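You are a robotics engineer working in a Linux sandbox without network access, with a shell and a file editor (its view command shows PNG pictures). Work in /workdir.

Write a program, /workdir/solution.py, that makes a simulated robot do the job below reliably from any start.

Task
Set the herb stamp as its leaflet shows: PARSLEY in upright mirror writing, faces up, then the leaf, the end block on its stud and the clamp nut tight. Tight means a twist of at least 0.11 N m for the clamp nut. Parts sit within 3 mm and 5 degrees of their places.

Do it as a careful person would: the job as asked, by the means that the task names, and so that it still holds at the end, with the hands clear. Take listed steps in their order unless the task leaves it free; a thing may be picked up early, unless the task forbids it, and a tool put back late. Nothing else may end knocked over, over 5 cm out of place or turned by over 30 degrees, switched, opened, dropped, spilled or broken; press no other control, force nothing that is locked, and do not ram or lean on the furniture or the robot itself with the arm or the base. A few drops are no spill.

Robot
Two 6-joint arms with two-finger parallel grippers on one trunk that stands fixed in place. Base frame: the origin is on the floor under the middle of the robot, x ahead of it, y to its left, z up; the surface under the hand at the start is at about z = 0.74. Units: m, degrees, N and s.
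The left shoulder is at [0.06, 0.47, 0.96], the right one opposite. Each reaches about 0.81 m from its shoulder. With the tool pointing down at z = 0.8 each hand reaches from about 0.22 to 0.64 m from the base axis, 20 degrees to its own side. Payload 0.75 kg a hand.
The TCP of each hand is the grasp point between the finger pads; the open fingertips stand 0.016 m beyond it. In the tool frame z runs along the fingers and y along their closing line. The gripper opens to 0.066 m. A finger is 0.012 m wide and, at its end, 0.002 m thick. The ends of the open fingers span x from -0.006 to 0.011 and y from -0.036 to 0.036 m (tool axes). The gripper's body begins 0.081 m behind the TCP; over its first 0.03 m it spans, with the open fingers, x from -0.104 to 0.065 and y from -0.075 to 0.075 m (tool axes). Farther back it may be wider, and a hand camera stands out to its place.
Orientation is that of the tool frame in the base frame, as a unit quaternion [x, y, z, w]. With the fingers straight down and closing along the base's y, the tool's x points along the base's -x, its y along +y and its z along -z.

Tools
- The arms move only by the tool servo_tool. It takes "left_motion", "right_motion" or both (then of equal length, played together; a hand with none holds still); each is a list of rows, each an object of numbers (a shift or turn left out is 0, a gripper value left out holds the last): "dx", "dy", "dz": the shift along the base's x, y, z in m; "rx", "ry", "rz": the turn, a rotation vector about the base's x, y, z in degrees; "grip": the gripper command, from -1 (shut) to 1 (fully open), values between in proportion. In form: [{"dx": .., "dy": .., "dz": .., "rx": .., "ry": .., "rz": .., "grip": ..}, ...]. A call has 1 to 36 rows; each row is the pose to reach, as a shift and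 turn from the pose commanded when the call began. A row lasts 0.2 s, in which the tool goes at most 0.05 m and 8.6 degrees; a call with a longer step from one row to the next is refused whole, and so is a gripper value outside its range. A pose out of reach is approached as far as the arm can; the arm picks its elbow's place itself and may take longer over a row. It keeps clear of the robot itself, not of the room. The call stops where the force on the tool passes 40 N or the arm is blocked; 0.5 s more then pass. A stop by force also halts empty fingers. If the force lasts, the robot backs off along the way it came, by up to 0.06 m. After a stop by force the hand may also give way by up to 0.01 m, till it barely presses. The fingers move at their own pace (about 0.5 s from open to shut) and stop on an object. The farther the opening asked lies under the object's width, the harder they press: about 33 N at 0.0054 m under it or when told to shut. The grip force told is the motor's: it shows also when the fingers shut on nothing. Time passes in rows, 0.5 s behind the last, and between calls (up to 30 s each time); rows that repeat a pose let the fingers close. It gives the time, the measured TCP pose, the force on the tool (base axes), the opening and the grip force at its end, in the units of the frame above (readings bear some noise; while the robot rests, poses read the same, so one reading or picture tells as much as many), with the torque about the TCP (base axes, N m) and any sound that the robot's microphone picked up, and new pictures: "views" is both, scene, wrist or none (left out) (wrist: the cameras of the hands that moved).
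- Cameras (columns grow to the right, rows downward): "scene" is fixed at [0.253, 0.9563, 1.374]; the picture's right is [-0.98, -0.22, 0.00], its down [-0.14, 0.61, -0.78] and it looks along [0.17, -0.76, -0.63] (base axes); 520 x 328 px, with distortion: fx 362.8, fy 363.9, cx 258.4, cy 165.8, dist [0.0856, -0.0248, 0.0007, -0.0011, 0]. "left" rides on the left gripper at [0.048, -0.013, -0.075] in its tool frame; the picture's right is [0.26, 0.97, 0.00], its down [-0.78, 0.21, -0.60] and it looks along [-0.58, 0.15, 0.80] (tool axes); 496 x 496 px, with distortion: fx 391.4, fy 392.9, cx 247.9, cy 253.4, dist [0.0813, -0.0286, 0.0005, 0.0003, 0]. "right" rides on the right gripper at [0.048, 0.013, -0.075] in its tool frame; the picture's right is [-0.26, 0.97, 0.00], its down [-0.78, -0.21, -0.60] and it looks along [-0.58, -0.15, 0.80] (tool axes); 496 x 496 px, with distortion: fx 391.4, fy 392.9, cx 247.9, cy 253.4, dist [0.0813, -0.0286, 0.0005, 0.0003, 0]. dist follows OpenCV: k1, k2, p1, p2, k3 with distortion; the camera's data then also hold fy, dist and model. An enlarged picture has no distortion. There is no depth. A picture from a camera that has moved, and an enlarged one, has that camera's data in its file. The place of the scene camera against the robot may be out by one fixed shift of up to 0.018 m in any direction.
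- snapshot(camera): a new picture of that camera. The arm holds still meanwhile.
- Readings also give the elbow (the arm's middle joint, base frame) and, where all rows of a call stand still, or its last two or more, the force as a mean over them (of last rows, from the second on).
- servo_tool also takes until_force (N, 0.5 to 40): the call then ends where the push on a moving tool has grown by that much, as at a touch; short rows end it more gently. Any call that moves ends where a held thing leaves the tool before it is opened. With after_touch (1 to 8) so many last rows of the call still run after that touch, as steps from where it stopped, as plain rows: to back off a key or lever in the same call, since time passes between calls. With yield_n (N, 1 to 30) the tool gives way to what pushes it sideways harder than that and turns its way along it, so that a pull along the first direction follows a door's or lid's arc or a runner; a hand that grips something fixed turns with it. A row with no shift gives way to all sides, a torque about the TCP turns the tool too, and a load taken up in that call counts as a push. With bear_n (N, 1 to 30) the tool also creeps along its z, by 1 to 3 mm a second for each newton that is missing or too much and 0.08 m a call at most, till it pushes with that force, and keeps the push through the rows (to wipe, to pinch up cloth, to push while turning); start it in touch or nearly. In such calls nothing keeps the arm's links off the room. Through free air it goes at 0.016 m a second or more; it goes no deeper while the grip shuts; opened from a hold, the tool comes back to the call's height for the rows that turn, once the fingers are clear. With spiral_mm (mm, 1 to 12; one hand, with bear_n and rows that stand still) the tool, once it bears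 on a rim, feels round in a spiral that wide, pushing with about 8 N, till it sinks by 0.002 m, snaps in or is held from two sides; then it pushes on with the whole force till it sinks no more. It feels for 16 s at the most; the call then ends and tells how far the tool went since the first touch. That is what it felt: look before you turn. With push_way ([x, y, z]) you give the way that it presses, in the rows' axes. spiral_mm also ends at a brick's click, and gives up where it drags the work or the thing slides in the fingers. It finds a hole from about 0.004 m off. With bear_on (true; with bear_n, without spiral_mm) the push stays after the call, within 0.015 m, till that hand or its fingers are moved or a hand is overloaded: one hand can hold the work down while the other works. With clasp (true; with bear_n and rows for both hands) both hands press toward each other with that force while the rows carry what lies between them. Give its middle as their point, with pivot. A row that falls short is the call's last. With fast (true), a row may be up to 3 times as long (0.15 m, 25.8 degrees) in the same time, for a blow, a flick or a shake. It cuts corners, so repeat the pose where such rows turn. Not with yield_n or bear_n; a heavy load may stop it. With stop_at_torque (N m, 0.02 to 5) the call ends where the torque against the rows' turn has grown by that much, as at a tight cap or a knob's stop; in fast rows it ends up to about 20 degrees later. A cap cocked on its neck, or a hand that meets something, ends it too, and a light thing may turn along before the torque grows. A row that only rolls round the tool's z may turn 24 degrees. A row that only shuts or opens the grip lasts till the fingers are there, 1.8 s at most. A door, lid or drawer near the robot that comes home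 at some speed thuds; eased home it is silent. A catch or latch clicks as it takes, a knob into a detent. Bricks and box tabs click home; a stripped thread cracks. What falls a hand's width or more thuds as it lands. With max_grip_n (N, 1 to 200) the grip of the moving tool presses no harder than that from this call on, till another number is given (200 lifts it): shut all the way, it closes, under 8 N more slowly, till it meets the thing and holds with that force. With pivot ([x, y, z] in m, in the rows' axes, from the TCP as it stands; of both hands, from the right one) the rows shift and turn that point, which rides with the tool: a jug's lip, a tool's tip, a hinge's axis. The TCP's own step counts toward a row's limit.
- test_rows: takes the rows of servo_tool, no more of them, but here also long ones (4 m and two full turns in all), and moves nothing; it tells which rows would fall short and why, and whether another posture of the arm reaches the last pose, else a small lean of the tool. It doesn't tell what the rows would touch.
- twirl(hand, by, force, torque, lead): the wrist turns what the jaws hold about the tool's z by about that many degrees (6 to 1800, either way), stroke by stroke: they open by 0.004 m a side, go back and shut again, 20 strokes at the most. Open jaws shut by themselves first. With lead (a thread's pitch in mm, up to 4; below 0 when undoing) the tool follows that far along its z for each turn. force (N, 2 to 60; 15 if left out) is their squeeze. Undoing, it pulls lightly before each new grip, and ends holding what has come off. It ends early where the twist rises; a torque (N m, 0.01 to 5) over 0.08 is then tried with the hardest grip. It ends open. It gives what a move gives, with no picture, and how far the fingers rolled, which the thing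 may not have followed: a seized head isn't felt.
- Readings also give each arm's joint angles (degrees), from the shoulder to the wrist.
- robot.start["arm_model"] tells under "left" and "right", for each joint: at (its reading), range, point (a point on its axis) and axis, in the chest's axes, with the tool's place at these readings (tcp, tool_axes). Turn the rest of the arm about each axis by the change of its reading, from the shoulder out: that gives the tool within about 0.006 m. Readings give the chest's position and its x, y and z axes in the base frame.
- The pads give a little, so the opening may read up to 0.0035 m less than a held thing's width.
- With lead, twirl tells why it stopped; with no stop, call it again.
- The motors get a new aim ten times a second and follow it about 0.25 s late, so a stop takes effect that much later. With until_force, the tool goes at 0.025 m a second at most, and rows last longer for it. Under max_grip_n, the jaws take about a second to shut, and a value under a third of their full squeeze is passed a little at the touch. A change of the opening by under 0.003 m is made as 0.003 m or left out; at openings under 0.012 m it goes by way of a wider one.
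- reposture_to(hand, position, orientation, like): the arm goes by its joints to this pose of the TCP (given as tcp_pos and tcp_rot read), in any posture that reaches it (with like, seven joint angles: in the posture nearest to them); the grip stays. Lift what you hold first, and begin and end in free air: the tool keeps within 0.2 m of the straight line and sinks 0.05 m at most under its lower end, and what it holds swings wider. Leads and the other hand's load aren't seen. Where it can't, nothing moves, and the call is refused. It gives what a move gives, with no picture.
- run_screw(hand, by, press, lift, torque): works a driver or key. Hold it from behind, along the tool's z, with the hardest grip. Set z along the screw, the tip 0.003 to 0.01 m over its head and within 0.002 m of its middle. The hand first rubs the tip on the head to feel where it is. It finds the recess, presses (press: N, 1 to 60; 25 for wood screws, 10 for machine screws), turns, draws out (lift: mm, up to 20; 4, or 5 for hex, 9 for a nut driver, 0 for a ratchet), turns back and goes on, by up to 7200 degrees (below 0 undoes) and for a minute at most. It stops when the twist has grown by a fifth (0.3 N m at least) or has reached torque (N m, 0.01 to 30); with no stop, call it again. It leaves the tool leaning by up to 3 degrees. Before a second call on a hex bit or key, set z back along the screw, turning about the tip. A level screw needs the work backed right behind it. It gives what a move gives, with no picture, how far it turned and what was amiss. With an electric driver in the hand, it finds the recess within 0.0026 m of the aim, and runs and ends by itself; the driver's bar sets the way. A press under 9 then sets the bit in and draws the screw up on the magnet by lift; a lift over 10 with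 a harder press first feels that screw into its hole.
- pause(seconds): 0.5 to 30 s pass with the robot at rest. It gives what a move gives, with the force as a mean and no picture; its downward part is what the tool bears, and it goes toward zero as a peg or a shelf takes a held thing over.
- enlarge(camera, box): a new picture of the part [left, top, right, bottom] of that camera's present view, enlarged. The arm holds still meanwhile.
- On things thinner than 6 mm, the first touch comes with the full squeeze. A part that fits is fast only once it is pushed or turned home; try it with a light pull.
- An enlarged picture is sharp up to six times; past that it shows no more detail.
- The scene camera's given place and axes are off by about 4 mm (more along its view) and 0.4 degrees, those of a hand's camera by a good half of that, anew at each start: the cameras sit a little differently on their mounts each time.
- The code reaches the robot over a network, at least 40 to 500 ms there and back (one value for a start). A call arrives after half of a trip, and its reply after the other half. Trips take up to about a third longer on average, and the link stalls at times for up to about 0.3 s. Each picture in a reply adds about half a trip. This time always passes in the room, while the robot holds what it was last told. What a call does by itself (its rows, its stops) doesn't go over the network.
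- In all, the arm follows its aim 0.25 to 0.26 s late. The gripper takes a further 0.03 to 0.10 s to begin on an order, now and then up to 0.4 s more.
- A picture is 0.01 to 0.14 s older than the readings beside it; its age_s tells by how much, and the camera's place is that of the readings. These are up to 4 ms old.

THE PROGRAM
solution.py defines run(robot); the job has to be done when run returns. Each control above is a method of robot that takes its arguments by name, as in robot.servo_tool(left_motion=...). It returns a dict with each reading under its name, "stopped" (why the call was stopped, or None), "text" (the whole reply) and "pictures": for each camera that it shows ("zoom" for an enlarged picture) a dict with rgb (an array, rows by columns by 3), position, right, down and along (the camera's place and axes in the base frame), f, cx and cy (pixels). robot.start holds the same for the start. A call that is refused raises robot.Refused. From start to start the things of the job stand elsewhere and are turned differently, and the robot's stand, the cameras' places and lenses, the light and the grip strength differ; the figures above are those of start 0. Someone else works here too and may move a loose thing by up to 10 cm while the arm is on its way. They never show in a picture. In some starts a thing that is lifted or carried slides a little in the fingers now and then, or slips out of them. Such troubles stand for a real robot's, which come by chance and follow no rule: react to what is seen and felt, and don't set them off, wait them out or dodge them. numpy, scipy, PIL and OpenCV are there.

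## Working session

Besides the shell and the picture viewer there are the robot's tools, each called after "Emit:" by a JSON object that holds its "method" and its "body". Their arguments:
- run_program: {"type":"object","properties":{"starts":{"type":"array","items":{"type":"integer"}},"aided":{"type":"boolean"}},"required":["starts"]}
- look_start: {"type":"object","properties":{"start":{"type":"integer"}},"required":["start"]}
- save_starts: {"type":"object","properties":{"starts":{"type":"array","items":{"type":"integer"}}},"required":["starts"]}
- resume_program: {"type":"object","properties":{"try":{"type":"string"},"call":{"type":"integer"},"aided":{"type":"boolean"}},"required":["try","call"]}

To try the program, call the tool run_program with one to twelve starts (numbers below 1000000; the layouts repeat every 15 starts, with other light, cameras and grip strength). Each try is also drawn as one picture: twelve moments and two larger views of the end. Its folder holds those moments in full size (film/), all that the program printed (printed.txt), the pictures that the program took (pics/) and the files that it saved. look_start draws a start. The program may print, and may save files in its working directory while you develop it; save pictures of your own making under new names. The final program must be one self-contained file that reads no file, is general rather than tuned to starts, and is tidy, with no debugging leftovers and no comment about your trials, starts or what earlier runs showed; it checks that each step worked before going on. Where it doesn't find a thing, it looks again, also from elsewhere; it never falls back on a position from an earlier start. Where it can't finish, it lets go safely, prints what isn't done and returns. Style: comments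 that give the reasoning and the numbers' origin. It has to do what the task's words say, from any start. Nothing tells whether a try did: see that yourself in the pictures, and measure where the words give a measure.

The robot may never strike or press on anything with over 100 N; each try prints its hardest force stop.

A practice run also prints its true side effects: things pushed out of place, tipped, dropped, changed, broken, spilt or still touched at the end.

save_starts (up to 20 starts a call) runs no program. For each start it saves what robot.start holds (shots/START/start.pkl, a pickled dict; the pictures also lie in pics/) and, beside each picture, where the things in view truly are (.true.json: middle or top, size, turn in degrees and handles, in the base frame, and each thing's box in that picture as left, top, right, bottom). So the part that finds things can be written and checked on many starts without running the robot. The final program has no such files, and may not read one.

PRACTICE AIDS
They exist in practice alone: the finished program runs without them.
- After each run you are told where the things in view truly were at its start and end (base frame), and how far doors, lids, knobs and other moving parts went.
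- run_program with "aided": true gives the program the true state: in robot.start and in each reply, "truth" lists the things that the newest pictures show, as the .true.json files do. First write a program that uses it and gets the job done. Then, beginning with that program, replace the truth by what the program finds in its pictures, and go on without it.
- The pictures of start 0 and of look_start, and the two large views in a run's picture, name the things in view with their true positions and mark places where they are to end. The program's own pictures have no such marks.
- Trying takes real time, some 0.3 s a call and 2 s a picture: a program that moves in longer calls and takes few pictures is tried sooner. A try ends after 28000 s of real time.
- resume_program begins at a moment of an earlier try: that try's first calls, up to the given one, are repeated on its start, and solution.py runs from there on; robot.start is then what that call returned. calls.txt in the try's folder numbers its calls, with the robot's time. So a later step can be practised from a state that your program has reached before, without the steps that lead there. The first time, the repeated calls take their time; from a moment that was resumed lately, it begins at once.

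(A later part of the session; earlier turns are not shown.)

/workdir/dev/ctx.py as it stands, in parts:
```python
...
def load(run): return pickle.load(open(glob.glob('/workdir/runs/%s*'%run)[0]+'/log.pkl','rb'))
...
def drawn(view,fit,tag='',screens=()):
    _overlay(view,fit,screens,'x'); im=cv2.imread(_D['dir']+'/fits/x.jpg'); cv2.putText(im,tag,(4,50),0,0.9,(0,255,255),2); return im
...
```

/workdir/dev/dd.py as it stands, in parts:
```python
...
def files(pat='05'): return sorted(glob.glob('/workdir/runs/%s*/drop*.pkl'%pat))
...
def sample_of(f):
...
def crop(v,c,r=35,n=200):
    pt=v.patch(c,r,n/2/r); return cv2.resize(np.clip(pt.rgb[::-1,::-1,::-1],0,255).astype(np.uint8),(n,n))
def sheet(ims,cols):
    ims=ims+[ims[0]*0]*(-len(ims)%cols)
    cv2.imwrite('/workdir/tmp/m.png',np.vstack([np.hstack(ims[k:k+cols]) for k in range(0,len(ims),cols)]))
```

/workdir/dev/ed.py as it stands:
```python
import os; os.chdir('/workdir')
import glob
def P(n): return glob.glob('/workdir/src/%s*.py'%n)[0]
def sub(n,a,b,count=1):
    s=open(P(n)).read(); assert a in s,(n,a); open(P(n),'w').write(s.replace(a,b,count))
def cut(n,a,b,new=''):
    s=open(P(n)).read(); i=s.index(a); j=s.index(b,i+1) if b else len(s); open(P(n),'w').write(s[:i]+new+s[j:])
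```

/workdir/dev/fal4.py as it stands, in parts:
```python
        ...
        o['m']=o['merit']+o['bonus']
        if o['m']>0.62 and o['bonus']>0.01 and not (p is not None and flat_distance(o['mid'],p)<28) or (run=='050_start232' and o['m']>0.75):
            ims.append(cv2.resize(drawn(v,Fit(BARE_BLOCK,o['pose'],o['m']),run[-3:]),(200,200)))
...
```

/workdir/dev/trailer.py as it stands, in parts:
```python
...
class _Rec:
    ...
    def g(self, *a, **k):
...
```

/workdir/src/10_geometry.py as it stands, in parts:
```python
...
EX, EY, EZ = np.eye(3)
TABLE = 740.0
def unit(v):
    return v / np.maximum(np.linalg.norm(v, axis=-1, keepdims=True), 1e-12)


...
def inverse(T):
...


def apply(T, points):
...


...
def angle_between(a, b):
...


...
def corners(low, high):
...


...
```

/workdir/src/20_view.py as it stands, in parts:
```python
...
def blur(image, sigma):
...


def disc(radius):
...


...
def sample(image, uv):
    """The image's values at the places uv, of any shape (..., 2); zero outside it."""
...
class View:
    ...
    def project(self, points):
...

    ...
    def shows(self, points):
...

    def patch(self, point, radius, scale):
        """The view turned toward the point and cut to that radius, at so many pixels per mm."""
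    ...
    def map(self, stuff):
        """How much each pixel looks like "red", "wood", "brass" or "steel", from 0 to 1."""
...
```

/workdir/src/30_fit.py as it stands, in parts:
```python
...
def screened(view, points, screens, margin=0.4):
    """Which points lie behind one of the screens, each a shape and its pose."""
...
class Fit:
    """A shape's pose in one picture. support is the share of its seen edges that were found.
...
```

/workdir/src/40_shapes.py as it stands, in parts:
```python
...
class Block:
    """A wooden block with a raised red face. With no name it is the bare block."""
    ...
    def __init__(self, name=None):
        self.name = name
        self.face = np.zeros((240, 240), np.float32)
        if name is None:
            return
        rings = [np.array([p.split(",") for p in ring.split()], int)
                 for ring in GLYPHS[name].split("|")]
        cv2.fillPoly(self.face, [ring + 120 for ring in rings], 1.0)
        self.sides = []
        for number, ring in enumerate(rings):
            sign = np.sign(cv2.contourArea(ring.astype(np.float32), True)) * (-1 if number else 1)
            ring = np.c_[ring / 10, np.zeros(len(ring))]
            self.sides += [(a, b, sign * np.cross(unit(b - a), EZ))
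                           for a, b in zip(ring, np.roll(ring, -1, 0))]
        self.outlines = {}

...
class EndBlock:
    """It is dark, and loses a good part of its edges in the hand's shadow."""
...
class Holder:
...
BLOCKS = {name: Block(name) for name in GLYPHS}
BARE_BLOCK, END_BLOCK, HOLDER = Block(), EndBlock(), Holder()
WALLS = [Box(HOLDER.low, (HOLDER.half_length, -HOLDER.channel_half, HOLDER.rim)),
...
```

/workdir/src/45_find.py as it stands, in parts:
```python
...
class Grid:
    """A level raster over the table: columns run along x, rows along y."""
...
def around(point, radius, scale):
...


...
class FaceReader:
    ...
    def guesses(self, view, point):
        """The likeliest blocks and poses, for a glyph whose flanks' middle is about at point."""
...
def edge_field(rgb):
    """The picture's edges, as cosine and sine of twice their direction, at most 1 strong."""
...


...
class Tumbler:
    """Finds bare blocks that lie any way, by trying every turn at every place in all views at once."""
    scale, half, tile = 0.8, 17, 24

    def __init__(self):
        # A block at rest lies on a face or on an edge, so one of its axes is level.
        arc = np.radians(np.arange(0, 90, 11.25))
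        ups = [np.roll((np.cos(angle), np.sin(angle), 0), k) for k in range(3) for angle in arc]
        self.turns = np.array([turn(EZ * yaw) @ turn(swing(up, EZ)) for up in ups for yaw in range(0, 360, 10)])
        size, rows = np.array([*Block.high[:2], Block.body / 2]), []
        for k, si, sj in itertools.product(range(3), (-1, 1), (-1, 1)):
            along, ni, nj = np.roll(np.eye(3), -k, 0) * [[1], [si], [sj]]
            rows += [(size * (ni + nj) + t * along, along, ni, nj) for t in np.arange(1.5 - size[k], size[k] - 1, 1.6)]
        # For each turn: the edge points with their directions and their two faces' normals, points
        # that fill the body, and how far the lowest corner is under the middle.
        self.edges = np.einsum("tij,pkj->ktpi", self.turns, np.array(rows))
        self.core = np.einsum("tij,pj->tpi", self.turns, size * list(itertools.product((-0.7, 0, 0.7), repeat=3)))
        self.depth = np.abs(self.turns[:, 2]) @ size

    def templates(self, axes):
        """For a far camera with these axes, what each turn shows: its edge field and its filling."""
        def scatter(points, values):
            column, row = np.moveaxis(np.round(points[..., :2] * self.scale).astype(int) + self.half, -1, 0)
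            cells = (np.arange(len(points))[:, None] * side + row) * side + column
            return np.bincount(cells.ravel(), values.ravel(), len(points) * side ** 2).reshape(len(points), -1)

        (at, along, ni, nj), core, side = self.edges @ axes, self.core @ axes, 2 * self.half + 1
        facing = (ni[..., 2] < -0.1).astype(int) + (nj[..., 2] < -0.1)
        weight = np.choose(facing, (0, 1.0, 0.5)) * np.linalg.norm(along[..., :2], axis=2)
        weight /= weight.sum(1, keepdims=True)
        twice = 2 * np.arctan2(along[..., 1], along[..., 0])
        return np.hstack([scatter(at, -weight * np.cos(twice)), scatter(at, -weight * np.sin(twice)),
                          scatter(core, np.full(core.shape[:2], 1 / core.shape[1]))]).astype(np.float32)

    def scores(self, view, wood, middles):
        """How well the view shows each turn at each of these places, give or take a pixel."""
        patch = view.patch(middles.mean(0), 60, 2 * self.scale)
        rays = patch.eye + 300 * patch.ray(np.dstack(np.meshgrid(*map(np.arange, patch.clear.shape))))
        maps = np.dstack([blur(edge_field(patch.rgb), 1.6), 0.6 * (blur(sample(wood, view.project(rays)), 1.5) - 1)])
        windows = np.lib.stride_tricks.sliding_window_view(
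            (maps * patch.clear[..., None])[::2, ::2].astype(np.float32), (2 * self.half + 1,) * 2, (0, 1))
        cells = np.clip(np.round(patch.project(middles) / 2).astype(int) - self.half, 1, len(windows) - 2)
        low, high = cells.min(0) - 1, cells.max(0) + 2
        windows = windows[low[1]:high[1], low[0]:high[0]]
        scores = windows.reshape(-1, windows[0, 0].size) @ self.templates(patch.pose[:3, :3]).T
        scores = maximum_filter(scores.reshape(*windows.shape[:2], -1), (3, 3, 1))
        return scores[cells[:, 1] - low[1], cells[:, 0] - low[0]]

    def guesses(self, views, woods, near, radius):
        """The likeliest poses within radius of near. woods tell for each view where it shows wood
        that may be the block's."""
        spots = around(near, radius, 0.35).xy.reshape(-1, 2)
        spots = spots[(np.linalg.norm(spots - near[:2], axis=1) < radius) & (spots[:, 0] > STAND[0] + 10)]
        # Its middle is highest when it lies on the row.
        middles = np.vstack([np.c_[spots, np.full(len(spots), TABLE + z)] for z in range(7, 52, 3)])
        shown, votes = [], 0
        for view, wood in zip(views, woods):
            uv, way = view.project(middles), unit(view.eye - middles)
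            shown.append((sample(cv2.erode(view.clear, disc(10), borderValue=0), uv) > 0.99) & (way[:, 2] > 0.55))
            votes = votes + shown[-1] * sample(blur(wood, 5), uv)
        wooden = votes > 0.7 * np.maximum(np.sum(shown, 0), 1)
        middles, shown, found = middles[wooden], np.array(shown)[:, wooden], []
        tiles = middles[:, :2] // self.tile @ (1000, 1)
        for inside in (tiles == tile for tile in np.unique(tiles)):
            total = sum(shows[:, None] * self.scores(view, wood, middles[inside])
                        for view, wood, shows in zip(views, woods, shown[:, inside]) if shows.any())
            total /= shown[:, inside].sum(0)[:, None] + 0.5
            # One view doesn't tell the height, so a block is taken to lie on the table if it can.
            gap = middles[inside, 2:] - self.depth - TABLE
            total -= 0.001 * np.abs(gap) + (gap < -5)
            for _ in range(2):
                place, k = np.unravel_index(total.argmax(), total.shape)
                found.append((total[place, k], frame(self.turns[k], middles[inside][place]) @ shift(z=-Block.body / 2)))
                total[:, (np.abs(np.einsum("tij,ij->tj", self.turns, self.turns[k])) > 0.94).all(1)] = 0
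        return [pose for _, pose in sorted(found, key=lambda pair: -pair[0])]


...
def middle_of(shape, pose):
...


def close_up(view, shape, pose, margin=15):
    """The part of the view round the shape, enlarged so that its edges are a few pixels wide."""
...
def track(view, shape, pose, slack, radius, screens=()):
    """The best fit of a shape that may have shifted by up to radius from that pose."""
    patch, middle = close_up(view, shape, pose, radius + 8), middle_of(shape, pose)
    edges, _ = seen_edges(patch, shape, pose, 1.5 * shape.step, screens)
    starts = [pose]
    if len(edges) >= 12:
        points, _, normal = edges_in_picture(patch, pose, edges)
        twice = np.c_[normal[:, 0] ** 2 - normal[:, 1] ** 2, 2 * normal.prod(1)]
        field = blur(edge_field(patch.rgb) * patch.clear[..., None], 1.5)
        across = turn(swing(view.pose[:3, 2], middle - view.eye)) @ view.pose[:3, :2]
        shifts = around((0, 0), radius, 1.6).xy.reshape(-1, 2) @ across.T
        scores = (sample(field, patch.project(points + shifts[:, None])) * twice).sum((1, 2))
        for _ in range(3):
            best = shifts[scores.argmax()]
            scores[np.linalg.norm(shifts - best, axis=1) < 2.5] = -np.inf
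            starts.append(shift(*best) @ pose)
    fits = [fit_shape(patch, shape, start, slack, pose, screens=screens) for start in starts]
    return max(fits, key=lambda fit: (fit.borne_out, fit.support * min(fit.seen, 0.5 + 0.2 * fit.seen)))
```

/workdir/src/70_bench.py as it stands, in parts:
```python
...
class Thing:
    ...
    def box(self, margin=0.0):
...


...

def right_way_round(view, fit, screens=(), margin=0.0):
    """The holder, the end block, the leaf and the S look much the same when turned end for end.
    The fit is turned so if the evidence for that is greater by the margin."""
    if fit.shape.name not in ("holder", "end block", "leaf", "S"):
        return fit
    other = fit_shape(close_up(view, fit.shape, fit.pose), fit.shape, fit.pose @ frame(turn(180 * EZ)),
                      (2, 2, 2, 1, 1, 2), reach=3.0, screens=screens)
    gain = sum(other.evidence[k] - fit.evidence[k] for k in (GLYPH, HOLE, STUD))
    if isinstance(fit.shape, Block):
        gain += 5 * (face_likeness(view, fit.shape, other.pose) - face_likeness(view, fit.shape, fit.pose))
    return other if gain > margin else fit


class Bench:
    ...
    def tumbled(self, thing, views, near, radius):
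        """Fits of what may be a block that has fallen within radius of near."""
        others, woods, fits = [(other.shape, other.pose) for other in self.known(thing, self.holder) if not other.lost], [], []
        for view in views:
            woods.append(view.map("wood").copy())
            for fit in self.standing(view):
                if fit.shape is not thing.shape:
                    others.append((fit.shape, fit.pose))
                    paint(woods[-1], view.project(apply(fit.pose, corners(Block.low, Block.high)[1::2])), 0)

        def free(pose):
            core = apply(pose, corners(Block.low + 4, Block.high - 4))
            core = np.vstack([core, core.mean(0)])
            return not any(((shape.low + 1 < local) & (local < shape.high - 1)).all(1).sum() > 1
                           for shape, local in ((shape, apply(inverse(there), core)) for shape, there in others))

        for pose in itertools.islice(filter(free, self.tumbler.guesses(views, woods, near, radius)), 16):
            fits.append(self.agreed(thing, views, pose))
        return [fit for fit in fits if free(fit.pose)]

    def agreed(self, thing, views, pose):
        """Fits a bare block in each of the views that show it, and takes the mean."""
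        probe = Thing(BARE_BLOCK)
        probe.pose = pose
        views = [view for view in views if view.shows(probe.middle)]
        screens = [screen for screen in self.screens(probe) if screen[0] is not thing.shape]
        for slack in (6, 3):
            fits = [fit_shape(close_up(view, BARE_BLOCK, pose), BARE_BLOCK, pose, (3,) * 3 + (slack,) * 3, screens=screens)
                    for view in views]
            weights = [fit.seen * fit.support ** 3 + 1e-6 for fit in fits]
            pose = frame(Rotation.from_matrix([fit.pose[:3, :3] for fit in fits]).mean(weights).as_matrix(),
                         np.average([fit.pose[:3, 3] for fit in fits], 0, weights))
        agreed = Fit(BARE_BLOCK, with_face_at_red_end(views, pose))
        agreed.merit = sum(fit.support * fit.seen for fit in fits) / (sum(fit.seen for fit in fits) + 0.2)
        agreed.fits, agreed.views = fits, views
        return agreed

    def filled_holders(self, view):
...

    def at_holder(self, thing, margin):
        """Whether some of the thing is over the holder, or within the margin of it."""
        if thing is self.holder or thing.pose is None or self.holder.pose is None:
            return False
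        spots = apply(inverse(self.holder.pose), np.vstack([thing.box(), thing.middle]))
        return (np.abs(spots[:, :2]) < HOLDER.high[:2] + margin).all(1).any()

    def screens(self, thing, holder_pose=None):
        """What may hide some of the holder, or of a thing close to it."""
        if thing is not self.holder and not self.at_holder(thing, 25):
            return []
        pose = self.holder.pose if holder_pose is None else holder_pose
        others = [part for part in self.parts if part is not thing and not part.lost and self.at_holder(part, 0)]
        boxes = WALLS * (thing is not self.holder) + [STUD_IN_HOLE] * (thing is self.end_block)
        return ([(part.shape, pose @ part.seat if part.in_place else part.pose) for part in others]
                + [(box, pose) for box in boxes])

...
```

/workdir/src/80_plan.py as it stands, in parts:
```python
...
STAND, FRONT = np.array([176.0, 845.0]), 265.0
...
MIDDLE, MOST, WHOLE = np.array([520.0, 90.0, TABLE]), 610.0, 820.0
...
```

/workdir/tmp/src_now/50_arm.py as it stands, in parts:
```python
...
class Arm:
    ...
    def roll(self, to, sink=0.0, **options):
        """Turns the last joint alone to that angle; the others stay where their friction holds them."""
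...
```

View /workdir/tmp/m.png

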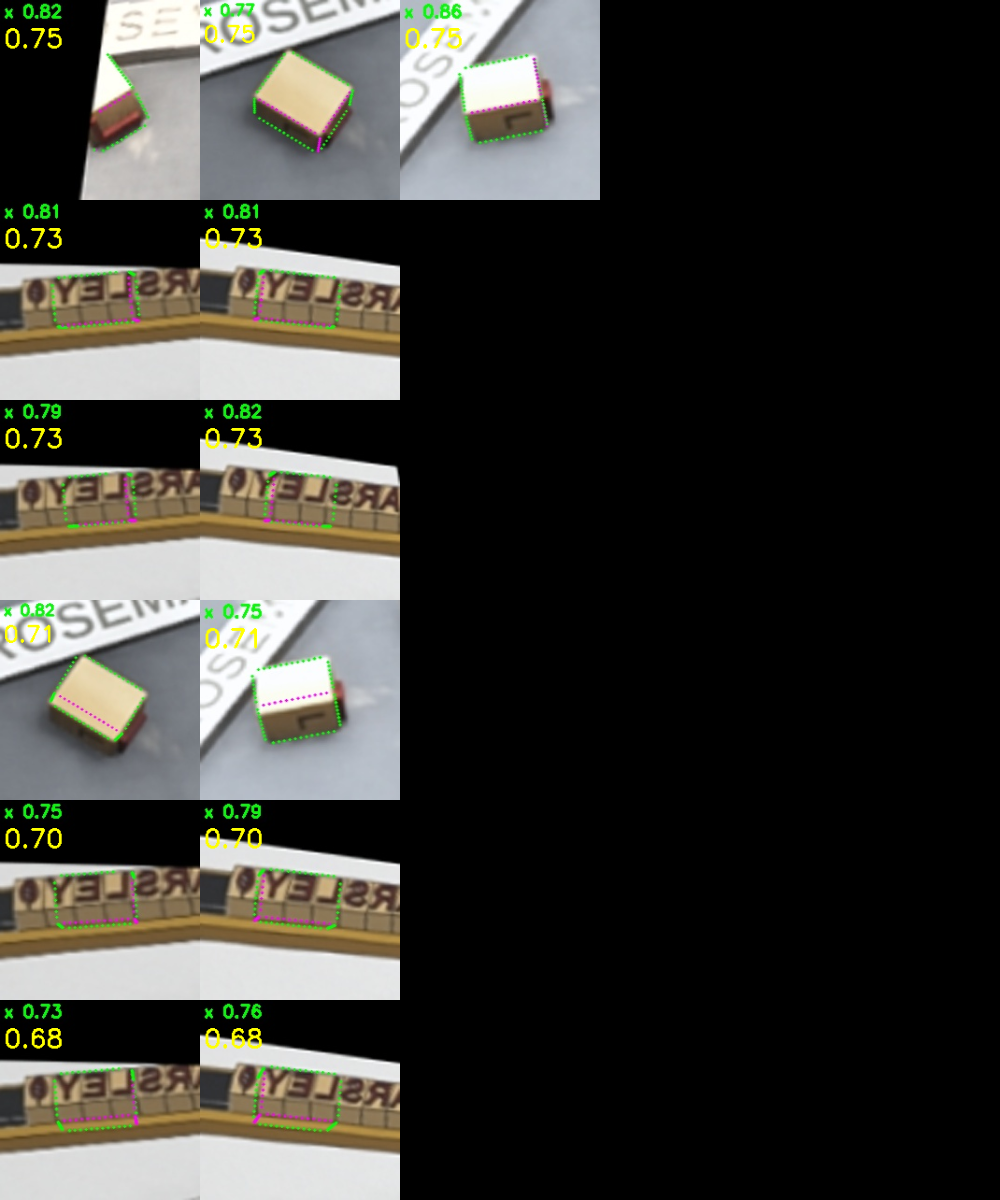

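```bash
cd /workdir/dev; cat > _e.py <<'EOF'
from ed import *
cut('45','    def guesses(self, views, woods, near, radius):','        shown, votes = [], 0','''    def guesses(self, views, woods, middles):
        """The likeliest poses with their middles among those given. woods tell for each view
        where it shows wood that may be the block's."""
''')
sub('45','scale, half, tile = 0.8, 17, 24','scale, half, tile = 0.8, 17, 34')
sub('45','view.patch(middles.mean(0), 60, 2 * self.scale)','view.patch((middles.min(0) + middles.max(0)) / 2, 60, 2 * self.scale)')
sub('45','for _ in range(2):\n                place, k','for _ in range(3):\n                place, k')
sub('45','''np.einsum("tij,pkj->ktpi", self.turns, np.array(rows))''','''np.einsum("tij,pkj->ktpi", self.turns, np.array(rows)).astype(np.float32)''')
sub('45','self.edges @ axes, self.core @ axes','self.edges @ axes.astype(np.float32), self.core @ axes')
sub('70','''        for pose in itertools.islice(filter(free, self.tumbler.guesses(views, woods, near, radius)), 16):
            fits.append(self.agreed(thing, views, pose))
''','''        spots = around(near, radius, 0.35).points(TABLE).reshape(-1, 3)
        spots = spots[(np.linalg.norm((spots - near)[:, :2], axis=1) < radius) & (spots[:, 0] > STAND[0] + 10)]
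        # Its middle is up to 32 mm high on the letter board, and up to 52 mm on the row.
        middles = np.vstack([spots[self.over_holder(spots, 15) | (z < 32)] + z * EZ for z in range(7, 53, 3)])
        for pose in itertools.islice(filter(free, self.tumbler.guesses(views, woods, middles)), 24):
            fits.append(self.agreed(thing, views, pose))
''')
cut('70','    def at_holder(self, thing, margin):','    def screens(','''    def over_holder(self, points, margin):
        if self.holder.pose is None:
            return np.zeros(len(points), bool)
        return (np.abs(apply(inverse(self.holder.pose), points)[:, :2]) < HOLDER.high[:2] + margin).all(1)

    def at_holder(self, thing, margin):
        """Whether some of the thing is over the holder, or within the margin of it."""
        return (thing is not self.holder and thing.pose is not None
                and self.over_holder(np.vstack([thing.box(), thing.middle]), margin).any())

''')
sub('70','''        agreed.fits, agreed.views = fits, views
''','''        agreed.fits, agreed.views = fits, views
        agreed.colour = side_colours(views, agreed.pose, screens)
''')
sub('70','def right_way_round','''def side_colours(views, pose, screens):
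    """How wooden and how red the views show the bare block's plain sides."""
    spots = Grid((-0.7, -0.7), (0.7, 0.7), 2.9).points(1).reshape(-1, 3)
    sides = [(np.roll(spots * sign, k, 1), np.roll(EZ * sign, k)) for k in range(3) for sign in (-1, 1)]
    size, found = np.array([*Block.high[:2], Block.body / 2]), [np.zeros((1, 2))]
    for view, (spots, outward) in itertools.product(views, sides):
        points = apply(pose, spots * size + size * EZ)
        if outward[2] < 1 and angle_between(pose[:3, :3] @ outward, view.eye - points[0]) < 65:
            uv = view.project(points[view.shows(points) & ~screened(view, points, screens)])
            found += [np.c_[sample(view.map("wood"), uv), sample(view.map("red"), uv)]] * (len(uv) > 0) if len(uv) else []
    return np.vstack(found).mean(0)


def right_way_round''')
sub('40','BARE_BLOCK, END_BLOCK, HOLDER = Block(), EndBlock(), Holder()','BARE_BLOCK, END_BLOCK, HOLDER = Block(), EndBlock(), Holder()')
sub('40','''        if name is None:
            return
''','''        if name is None:
            # With no glyph, it is its creases that tell which side it lies on.
            self.crease_trust, self.least_support = 0.7, 0.5
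            return
''')
EOF
python _e.py
cat > tb.py <<'EOF'
from dd import *
k,n,what=int(sys.argv[1]),int(sys.argv[2]),sys.argv[3]
fs=sorted(glob.glob('/workdir/tmp/sv_0*.pkl')) if what=='sv' else files()
for f in fs[k::n]:
    d,b,th=sample_of(f); t0=time.time()
    if not isinstance(th.shape,Block) or what=='on' and not d['on']: continue
    extra=[np.array(v[3]['centre'])*1000+d['c']-np.array(d['true']['centre'])*1000 for n_,v in d['things'].items() if v[3] and n_!=d['name'] and n_ in BLOCKS]
    views=sum(d['sets'],[])
    near,r=(MIDDLE,MOST) if what=='sv' else (th.middle,200)
    fits=sorted(b.tumbled(th,views,near,r),key=lambda f:-f.merit)
    e=lambda f:np.linalg.norm(middle_of(BARE_BLOCK,f.pose)-d['c'])
    tr=[f for f in fits if e(f)<14]; fa=[f for f in fits if e(f)>=22 and min(np.linalg.norm(middle_of(BARE_BLOCK,f.pose)-x) for x in extra)>14]
    ri=[f for f in tr if np.abs(np.einsum('ij,ij->j',f.pose[:3,:3],tr[0].pose[:3,:3])).min()<0.9]
    fm=lambda f:'m%.2f n%d w%.2f r%.2f e%.0f t%.0f z%.0f'%(f.merit,len(f.fits),*f.colour,e(f),angle_between(f.pose[:3,2],EZ),apply(f.pose,corners(Block.low,(8.5,11,27.25)))[:,2].min()-TABLE)
    say('%-6s %s t%-3d'%(d['tag'][:5],'ON' if d['on'] else '  ',d['true']['tilt']),'%-36s'%(fm(tr[0]) if tr else 'NONE'),'rival %.2f'%(ri[0].merit if ri else 0),'|| false',fm(fa[0]) if fa else '-','| %.0fs'%(time.time()-t0),flush=True)
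    pickle.dump([(f.pose,f.merit,f.colour,[(g.support,g.seen) for g in f.fits]) for f in fits],open('/workdir/tmp/tb_%s.pkl'%d['tag'],'wb'))
EOF
export OMP_NUM_THREADS=1; nohup python tb.py 0 1 sv > ../tmp/o0.txt 2>&1 &
nohup python tb.py 0 1 all > ../tmp/o1.txt 2>&1 &
sleep 570; cat ../tmp/o0.txt ../tmp/o1.txt
```

```text
142       t90  m0.84 n5 w0.87 r0.00 e5 t97 z-5      rival 0.78 || false m0.67 n4 w0.99 r0.01 e85 t155 z1 | 62s
145       t90  m0.78 n3 w0.95 r0.00 e7 t89 z-1      rival 0.51 || false m0.74 n2 w0.94 r0.01 e153 t90 z6 | 49s
155       t90  m0.74 n5 w0.97 r0.00 e4 t90 z1       rival 0.55 || false m0.67 n3 w0.92 r0.00 e243 t92 z12 | 46s
170       t90  m0.76 n2 w0.98 r0.00 e7 t91 z1       rival 0.60 || false m0.69 n2 w0.98 r0.02 e227 t124 z0 | 37s
172       t90  m0.73 n3 w0.88 r0.00 e2 t91 z-0      rival 0.67 || false m0.70 n2 w0.89 r0.02 e598 t95 z-2 | 32s
202       t90  NONE                                 rival 0.00 || false m0.74 n2 w0.83 r0.03 e651 t89 z-2 | 40s
205       t90  m0.75 n2 w0.98 r0.00 e6 t89 z1       rival 0.57 || false m0.66 n1 w0.92 r0.01 e310 t91 z12 | 48s
215       t90  m0.66 n4 w0.99 r0.00 e5 t93 z0       rival 0.43 || false m0.64 n2 w0.78 r0.00 e219 t135 z14 | 60s
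217       t90  m0.85 n3 w0.91 r0.00 e2 t97 z-2      rival 0.63 || false m0.65 n2 w0.82 r0.00 e641 t92 z15 | 49s
220       t90  m0.62 n3 w0.94 r0.00 e4 t89 z-0      rival 0.39 || false m0.69 n2 w0.87 r0.00 e249 t135 z3 | 59s
230       t90  m0.76 n4 w0.99 r0.00 e6 t89 z2       rival 0.53 || false m0.69 n3 w0.94 r0.01 e222 t123 z0 | 45s
239.0     t90  m0.80 n4 w0.96 r0.00 e3 t84 z-2      rival 0.59 || false m0.46 n3 w0.95 r0.00 e248 t92 z1 | 25s
239.1     t90  m0.78 n5 w0.84 r0.00 e3 t91 z2       rival 0.62 || false m0.45 n1 w0.98 r0.00 e133 t167 z-1 | 32s
239.2  ON t58  m0.59 n3 w0.96 r0.00 e4 t62 z5       rival 0.53 || false m0.53 n3 w0.82 r0.00 e114 t145 z27 | 15s
239.3     t90  m0.81 n3 w0.99 r0.00 e3 t88 z-1      rival 0.72 || false m0.55 n4 w0.79 r0.00 e118 t79 z8 | 19s
239.4  ON t0   m0.73 n4 w0.96 r0.00 e2 t1 z17       rival 0.58 || false m0.60 n3 w0.85 r0.00 e162 t140 z3 | 19s
239.5     t90  m0.84 n5 w0.97 r0.00 e4 t88 z-1      rival 0.60 || false m0.42 n3 w0.99 r0.00 e193 t159 z-4 | 20s
243.0  ON t90  m0.63 n3 w0.94 r0.00 e4 t89 z19      rival 0.42 || false m0.56 n3 w0.86 r0.05 e23 t114 z33 | 6s
243.1     t90  m0.89 n4 w0.99 r0.00 e2 t86 z-0      rival 0.79 || false m0.55 n3 w0.93 r0.00 e114 t84 z30 | 5s
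243.2  ON t90  m0.81 n5 w0.96 r0.00 e2 t88 z14      rival 0.59 || false m0.45 n5 w0.55 r0.00 e31 t76 z1 | 7s
243.3     t90  m0.78 n2 w0.98 r0.00 e1 t90 z-1      rival 0.73 || false m0.73 n3 w0.86 r0.00 e198 t91 z-1 | 6s
243.4  ON t90  m0.66 n5 w0.97 r0.00 e2 t90 z9       rival 0.62 || false m0.56 n4 w0.55 r0.00 e110 t89 z13 | 9s
243.5     t90  m0.82 n3 w0.99 r0.00 e3 t90 z-1      rival 0.56 || false m0.50 n4 w0.68 r0.00 e216 t93 z-2 | 11s
246.0     t90  m0.84 n4 w0.99 r0.00 e3 t88 z-5      rival 0.66 || false m0.60 n4 w0.98 r0.00 e23 t165 z14 | 11s
246.1     t90  m0.83 n5 w0.88 r0.00 e1 t91 z-1      rival 0.54 || false m0.55 n3 w0.86 r0.00 e240 t155 z4 | 9s
246.2  ON t63  m0.66 n5 w0.94 r0.00 e1 t66 z7       rival 0.60 || false m0.44 n5 w0.81 r0.00 e26 t79 z-4 | 8s
246.3     t0   m0.66 n3 w0.96 r0.00 e4 t6 z2        rival 0.60 || false m0.65 n2 w0.82 r0.00 e119 t90 z-0 | 7s
246.4  ON t54  m0.74 n5 w0.95 r0.00 e1 t56 z7       rival 0.44 || false m0.57 n2 w0.87 r0.00 e202 t154 z-0 | 9s
246.5     t90  m0.85 n4 w0.99 r0.00 e2 t91 z-2      rival 0.73 || false m0.57 n4 w0.78 r0.00 e92 t88 z2 | 8s
251.0     t90  m0.83 n5 w0.99 r0.00 e2 t89 z0       rival 0.69 || false m0.62 n1 w0.86 r0.00 e230 t151 z-4 | 9s
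251.1  ON t90  m0.73 n5 w0.94 r0.00 e2 t90 z6       rival 0.71 || false m0.57 n4 w0.80 r0.00 e29 t92 z-4 | 21s
251.2     t90  m0.79 n5 w0.90 r0.00 e3 t91 z2       rival 0.60 || false m0.66 n5 w0.63 r0.00 e88 t78 z-0 | 17s
251.3  ON t60  m0.75 n5 w0.97 r0.00 e1 t60 z8       rival 0.60 || false m0.48 n5 w0.68 r0.00 e42 t124 z-7 | 22s
251.4     t90  m0.85 n6 w0.99 r0.00 e2 t89 z-2      rival 0.74 || false m0.54 n5 w0.93 r0.00 e242 t138 z-1 | 33s
253.0     t90  m0.85 n5 w0.95 r0.00 e3 t90 z-2      rival 0.62 || false m0.52 n6 w0.80 r0.00 e64 t94 z-3 | 12s
253.1     t90  m0.88 n4 w0.89 r0.00 e3 t89 z-2      rival 0.77 || false m0.47 n4 w0.71 r0.00 e138 t88 z-1 | 10s
253.2     t180 m0.82 n5 w1.00 r0.00 e2 t179 z1      rival 0.59 || false m0.45 n5 w0.75 r0.00 e64 t98 z12 | 11s
253.3  ON t90  m0.76 n6 w0.92 r0.00 e4 t90 z4       rival 0.62 || false m0.57 n3 w0.60 r0.00 e115 t95 z32 | 10s
253.4     t90  m0.82 n4 w0.90 r0.00 e1 t88 z1       rival 0.79 || false m0.54 n4 w0.76 r0.00 e120 t82 z7 | 12s
253.5  ON t90  m0.84 n4 w0.98 r0.00 e3 t89 z-2      rival 0.61 || false m0.47 n5 w0.76 r0.00 e60 t77 z-4 | 13s
253.6  ON t104 m0.79 n5 w0.99 r0.00 e2 t103 z12     rival 0.70 || false m0.42 n5 w0.93 r0.01 e22 t89 z-4 | 14s
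254.0  ON t90  m0.69 n5 w0.91 r0.00 e2 t88 z15      rival 0.65 || false m0.48 n5 w0.87 r0.00 e31 t89 z-1 | 16s
254.1     t90  m0.82 n5 w0.99 r0.00 e2 t94 z-2      rival 0.51 || false m0.60 n1 w0.84 r0.00 e223 t154 z-0 | 10s
254.2     t90  m0.82 n5 w0.99 r0.00 e2 t90 z0       rival 0.00 || false m0.47 n5 w0.81 r0.00 e74 t85 z-1 | 19s
254.3  ON t0   m0.80 n5 w0.00 r0.00 e8 t3 z8        rival 0.00 || false m0.64 n5 w0.93 r0.00 e42 t75 z-0 | 16s
254.4     t0   m0.81 n4 w0.00 r0.00 e0 t1 z-0       rival 0.60 || false m0.50 n5 w0.68 r0.00 e106 t109 z1 | 12s
254.5     t90  m0.86 n4 w0.99 r0.00 e1 t95 z-1      rival 0.72 || false m0.51 n5 w0.67 r0.00 e89 t111 z3 | 14s
```

```bash
cd /workdir/dev; tail -n +12 ../tmp/o0.txt; tail -n 2 ../tmp/o1.txt; pgrep -af tb.py; cat > t9.py <<'EOF'
from dd import *
ims=[]
for tag,f in (('202','041_start202'),('145','030_start145'),('220','048_start220'),('172','040_start172'),('230','049_start230')):
    d,b,th=sample_of('/workdir/tmp/sv_%s.pkl'%f); views=d['sets'][0]
    F=pickle.load(open('/workdir/tmp/tb_%s.pkl'%d['tag'],'rb'))
    if tag=='202':
        vs=[v for v in views if v.shows(d['c'])]
        row=[crop(v,d['c']) for v in vs][:6]; ims+=row+[row[0]*0]*(6-len(row))
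        for v in vs: say('way',unit(v.eye-d['c']).round(2),'wood',sample(blur(v.map('wood'),5),v.project(d['c'])),sample(cv2.erode(v.clear,disc(10),borderValue=0),v.project(d['c'])))
    fa=[x for x in F if np.linalg.norm(middle_of(BARE_BLOCK,x[0])-d['c'])>22]
    row=[]
    for x in (fa[0],next(y for y in fa if np.linalg.norm(y[0][:3,3]-fa[0][0][:3,3])>40)):
        vs=[v for v in views if v.shows(middle_of(BARE_BLOCK,x[0]))][:3]
        r=[cv2.resize(drawn(v,Fit(BARE_BLOCK,x[0],x[1]),tag),(200,200)) for v in vs]; row+=r+[r[0]*0]*(3-len(r)); say(tag,middle_of(BARE_BLOCK,x[0]).round(),round(x[1],2))
    ims+=row
sheet(ims,6)
EOF
OMP_NUM_THREADS=1 timeout 500 python t9.py | cut -c1-150
```

```text
232       t90  m0.69 n3 w0.60 r0.00 e7 t147 z-4     rival 0.00 || false m0.74 n3 w0.88 r0.02 e637 t138 z13 | 96s
235       t90  m0.56 n2 w0.79 r0.00 e8 t88 z-0      rival 0.41 || false m0.66 n1 w0.91 r0.00 e243 t142 z-2 | 74s
245       t90  m0.67 n2 w0.98 r0.00 e6 t90 z2       rival 0.00 || false m0.62 n4 w0.98 r0.00 e237 t156 z1 | 73s
247       t90  m0.82 n3 w0.87 r0.00 e2 t91 z-1      rival 0.61 || false m0.73 n2 w0.79 r0.00 e604 t91 z2 | 43s
250       t90  m0.80 n3 w0.86 r0.00 e6 t89 z-0      rival 0.51 || false m0.67 n2 w0.86 r0.00 e153 t143 z3 | 52s
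260       t90  m0.77 n4 w0.99 r0.00 e4 t89 z1       rival 0.61 || false m0.73 n1 w0.94 r0.00 e177 t160 z8 | 59s
262       t90  m0.79 n4 w0.84 r0.00 e3 t93 z0       rival 0.72 || false m0.76 n2 w0.86 r0.03 e604 t90 z-0 | 33s
265       t90  m0.85 n4 w0.92 r0.00 e7 t89 z-1      rival 0.75 || false m0.74 n3 w0.93 r0.01 e170 t163 z13 | 57s
254.4     t0   m0.81 n4 w0.00 r0.00 e0 t1 z-0       rival 0.60 || false m0.50 n5 w0.68 r0.00 e106 t109 z1 | 12s
254.5     t90  m0.86 n4 w0.99 r0.00 e1 t95 z-1      rival 0.72 || false m0.51 n5 w0.67 r0.00 e89 t111 z3 | 14s
way [-0.54  0.29  0.79] wood 0.82313216 1.0
way [0.08 0.44 0.9 ] wood 0.7526223 0.0
way [0.08 0.36 0.93] wood 0.8310482 1.0
202 [ 785. -407.  752.] 0.74
202 [ 789. -352.  756.] 0.72
145 [784. 103. 760.] 0.74
145 [910. -44. 757.] 0.65
220 [772. -32. 759.] 0.69
220 [777. 104. 764.] 0.68
172 [ 783. -347.  753.] 0.7
172 [ 770. -257.  765.] 0.64
230 [796. 100. 755.] 0.69
230 [794. 146. 767.] 0.67
```

View /workdir/tmp/m.png

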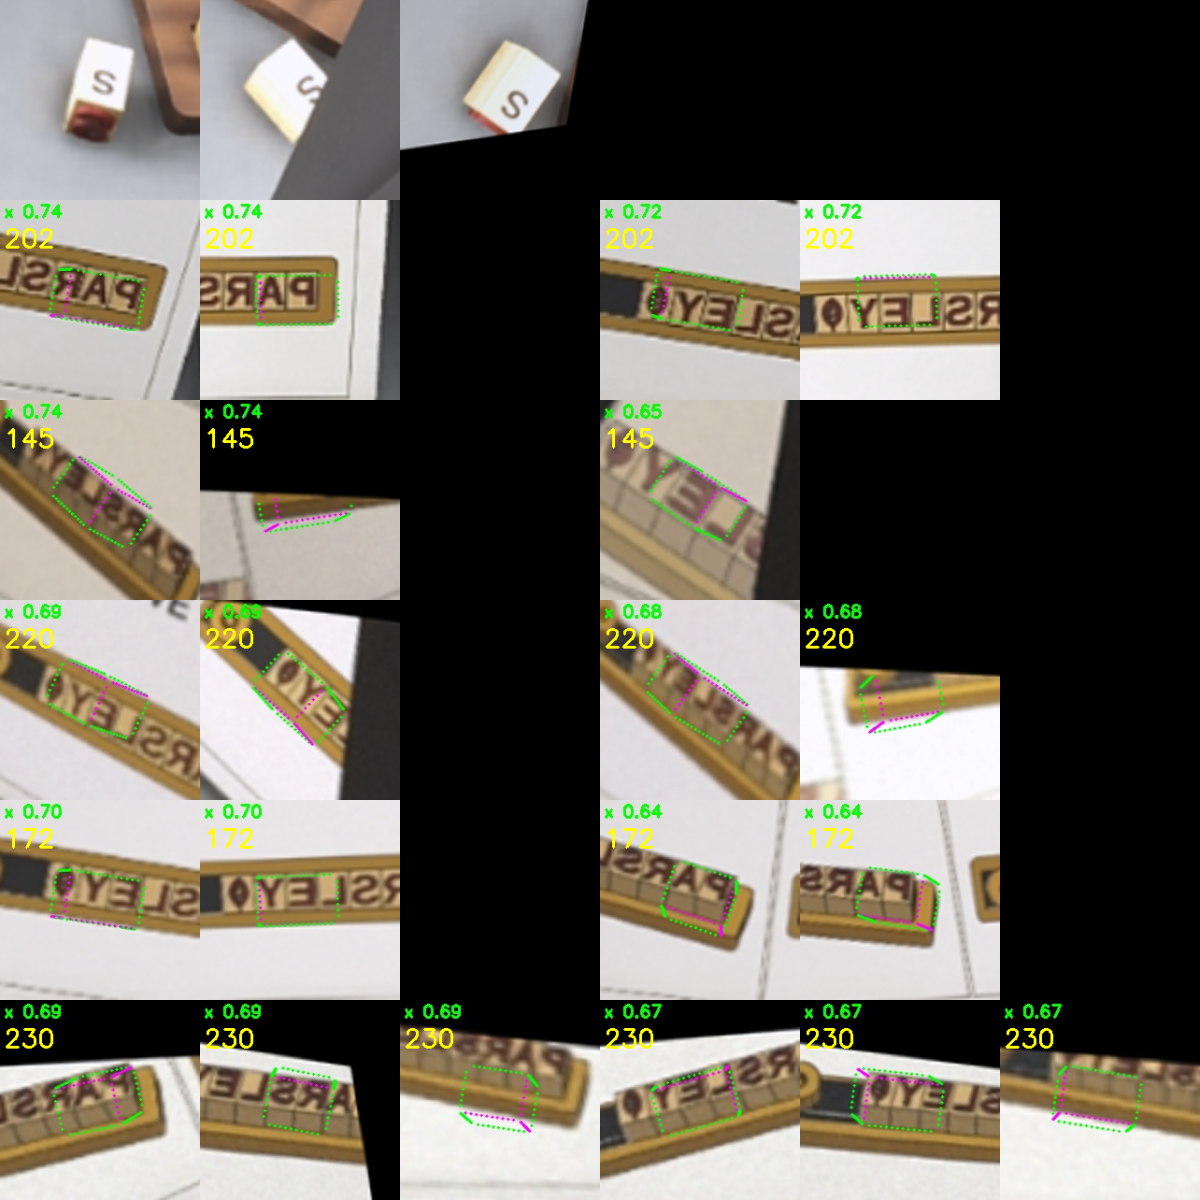

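```bash
cd /workdir/dev; cat > _e.py <<'EOF'
from ed import *
sub('45','''        maps = np.dstack([blur(edge_field(patch.rgb), 1.6), 0.6 * (blur(sample(wood, view.project(rays)), 1.5) - 1)])
''','''        # A block has its outline's edges, and is wooden and plain within.
        field = edge_field(patch.rgb)
        fill = 0.6 * (sample(wood, view.project(rays)) - 1) - 0.3 * np.linalg.norm(field, axis=2) + 0.1
        maps = blur(np.dstack([field, fill]), 1.6)
''')
sub('45','itertools.product((-0.7, 0, 0.7), repeat=3)','itertools.product((-0.6, 0, 0.6), repeat=3)')
cut('70','def side_colours','def right_way_round','''def side_colours(views, pose, screens):
    """How wooden and how red the views show the bare block's plain sides."""
    spots = Grid((-0.65, -0.65), (0.65, 0.65), 3.08).points(1).reshape(-1, 3)
    sides = [(np.roll(spots * sign, k, 1), np.roll(EZ * sign, k)) for k in range(3) for sign in (-1, 1)]
    size, found = np.array([*Block.high[:2], Block.body / 2]), [np.zeros((1, 2))]
    for view in views:
        view = close_up(view, BARE_BLOCK, pose)
        maps = np.dstack([view.map("wood"), np.linalg.norm(edge_field(view.rgb), axis=2)])
        for spots, outward in sides:
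            points = apply(pose, spots * size + size * EZ)
            if outward[2] < 1 and angle_between(pose[:3, :3] @ outward, view.eye - points[0]) < 58:
                found.append(sample(maps, view.project(points))[view.shows(points) & ~screened(view, points, screens)])
    return np.vstack(found).mean(0)


''')
EOF
python _e.py
export OMP_NUM_THREADS=1; nohup python tb.py 0 2 sv > ../tmp/o0.txt 2>&1 &
nohup python tb.py 1 2 sv > ../tmp/o1.txt 2>&1 &
sleep 540; cat ../tmp/o0.txt ../tmp/o1.txt
```

```text
142       t90  m0.84 n5 w0.86 r0.30 e4 t96 z-3      rival 0.78 || false m0.67 n4 w0.99 r0.32 e85 t155 z1 | 71s
155       t90  m0.74 n5 w0.99 r0.10 e4 t90 z1       rival 0.52 || false m0.55 n1 w0.98 r0.01 e600 t177 z0 | 72s
172       t90  m0.73 n3 w0.85 r0.31 e2 t91 z-0      rival 0.63 || false m0.54 n3 w0.93 r0.15 e473 t150 z-1 | 48s
205       t90  m0.75 n2 w0.99 r0.29 e6 t89 z1       rival 0.57 || false m0.66 n1 w0.91 r0.60 e310 t91 z12 | 44s
217       t90  m0.86 n3 w0.90 r0.32 e3 t93 z-3      rival 0.63 || false m0.67 n2 w0.87 r0.69 e640 t92 z18 | 49s
230       t90  m0.76 n4 w0.99 r0.14 e6 t89 z2       rival 0.55 || false m0.44 n5 w0.82 r0.21 e100 t133 z-2 | 38s
235       t90  m0.56 n2 w0.79 r0.40 e8 t88 z-0      rival 0.00 || false m0.56 n2 w0.90 r0.17 e457 t140 z6 | 71s
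247       t90  m0.82 n3 w0.84 r0.27 e2 t91 z-1      rival 0.64 || false m0.47 n3 w0.97 r0.21 e79 t132 z-3 | 42s
260       t90  m0.77 n4 w0.99 r0.08 e4 t89 z1       rival 0.58 || false m0.73 n1 w0.95 r0.17 e177 t160 z8 | 55s
145       t90  m0.78 n3 w0.95 r0.30 e7 t89 z-1      rival 0.51 || false m0.57 n1 w0.91 r0.63 e170 t155 z-1 | 52s
170       t90  m0.77 n3 w0.98 r0.17 e8 t94 z-2      rival 0.60 || false m0.61 n1 w0.96 r0.01 e601 t158 z-1 | 54s
202       t90  m0.58 n3 w0.78 r0.35 e9 t172 z3      rival 0.00 || false m0.63 n2 w0.81 r0.66 e646 t85 z16 | 49s
215       t90  m0.66 n4 w0.99 r0.14 e5 t93 z0       rival 0.44 || false m0.52 n4 w0.97 r0.11 e94 t89 z-1 | 75s
220       t90  m0.62 n3 w0.95 r0.33 e4 t89 z-0      rival 0.39 || false m0.46 n1 w0.96 r0.00 e555 t90 z1 | 60s
232       t90  NONE                                 rival 0.00 || false m0.72 n3 w0.79 r0.64 e639 t98 z19 | 88s
245       t90  m0.67 n2 w0.98 r0.02 e6 t90 z2       rival 0.00 || false m0.62 n4 w0.98 r0.32 e237 t156 z1 | 69s
250       t90  m0.80 n3 w0.83 r0.30 e6 t89 z-0      rival 0.51 || false m0.68 n1 w0.79 r0.28 e142 t166 z11 | 49s
262       t90  m0.79 n4 w0.79 r0.29 e3 t93 z0       rival 0.71 || false m0.54 n3 w0.99 r0.12 e674 t132 z14 | 31s
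```

```bash
cd /workdir/dev; tail -n 1 ../tmp/o0.txt; cat > t9.py <<'EOF'
from dd import *
ims=[]
for f in ('050_start232','041_start202','050_start235'):
    d,b,th=sample_of('/workdir/tmp/sv_%s.pkl'%f); views=d['sets'][0]
    vs=[v for v in views if v.shows(d['c'])][:6]
    row=[crop(v,d['c']) for v in vs]; ims+=row+[row[0]*0]*(6-len(row))
    row=[]
    for v in vs:
        p=v.patch(d['c'],35,200/70); w=cv2.resize(p.map('wood'),(200,200))[::-1,::-1]
        e=cv2.resize(np.linalg.norm(edge_field(v.patch(d['c'],35,1.6).rgb),axis=2),(200,200))[::-1,::-1]
        row.append((np.dstack([e,w,e])*255).astype(np.uint8))
        say(f,'gains',v.rgb.max((0,1)).round(),'top',sample(v.rgb,v.project(d['c']+(4,4,11))).round(),'way',unit(v.eye-d['c']).round(2))
    ims+=row+[row[0]*0]*(6-len(row))
sheet(ims,6)
EOF
OMP_NUM_THREADS=1 timeout 500 python t9.py | cut -c1-150
```

```text
265       t90  m0.85 n4 w0.94 r0.34 e7 t89 z-1      rival 0.75 || false m0.74 n3 w0.96 r0.37 e170 t163 z13 | 54s
050_start232 gains [231. 239. 254.] top [212. 224. 225.] way [-0.34 -0.18  0.92]
050_start232 gains [231. 253. 287.] top [214. 219. 212.] way [-0.5   0.01  0.86]
050_start232 gains [231. 253. 287.] top [231. 247. 244.] way [-0.41  0.15  0.9 ]
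041_start202 gains [250. 249. 268.] top [228. 224. 220.] way [-0.54  0.29  0.79]
041_start202 gains [250. 249. 268.] top [250. 248. 257.] way [0.08 0.44 0.9 ]
041_start202 gains [250. 249. 268.] top [230. 234. 227.] way [0.08 0.36 0.93]
050_start235 gains [259. 252. 254.] top [140. 136. 132.] way [-0.25 -0.78  0.57]
050_start235 gains [244. 254. 268.] top [233. 236. 212.] way [-0.42  0.33  0.84]
```

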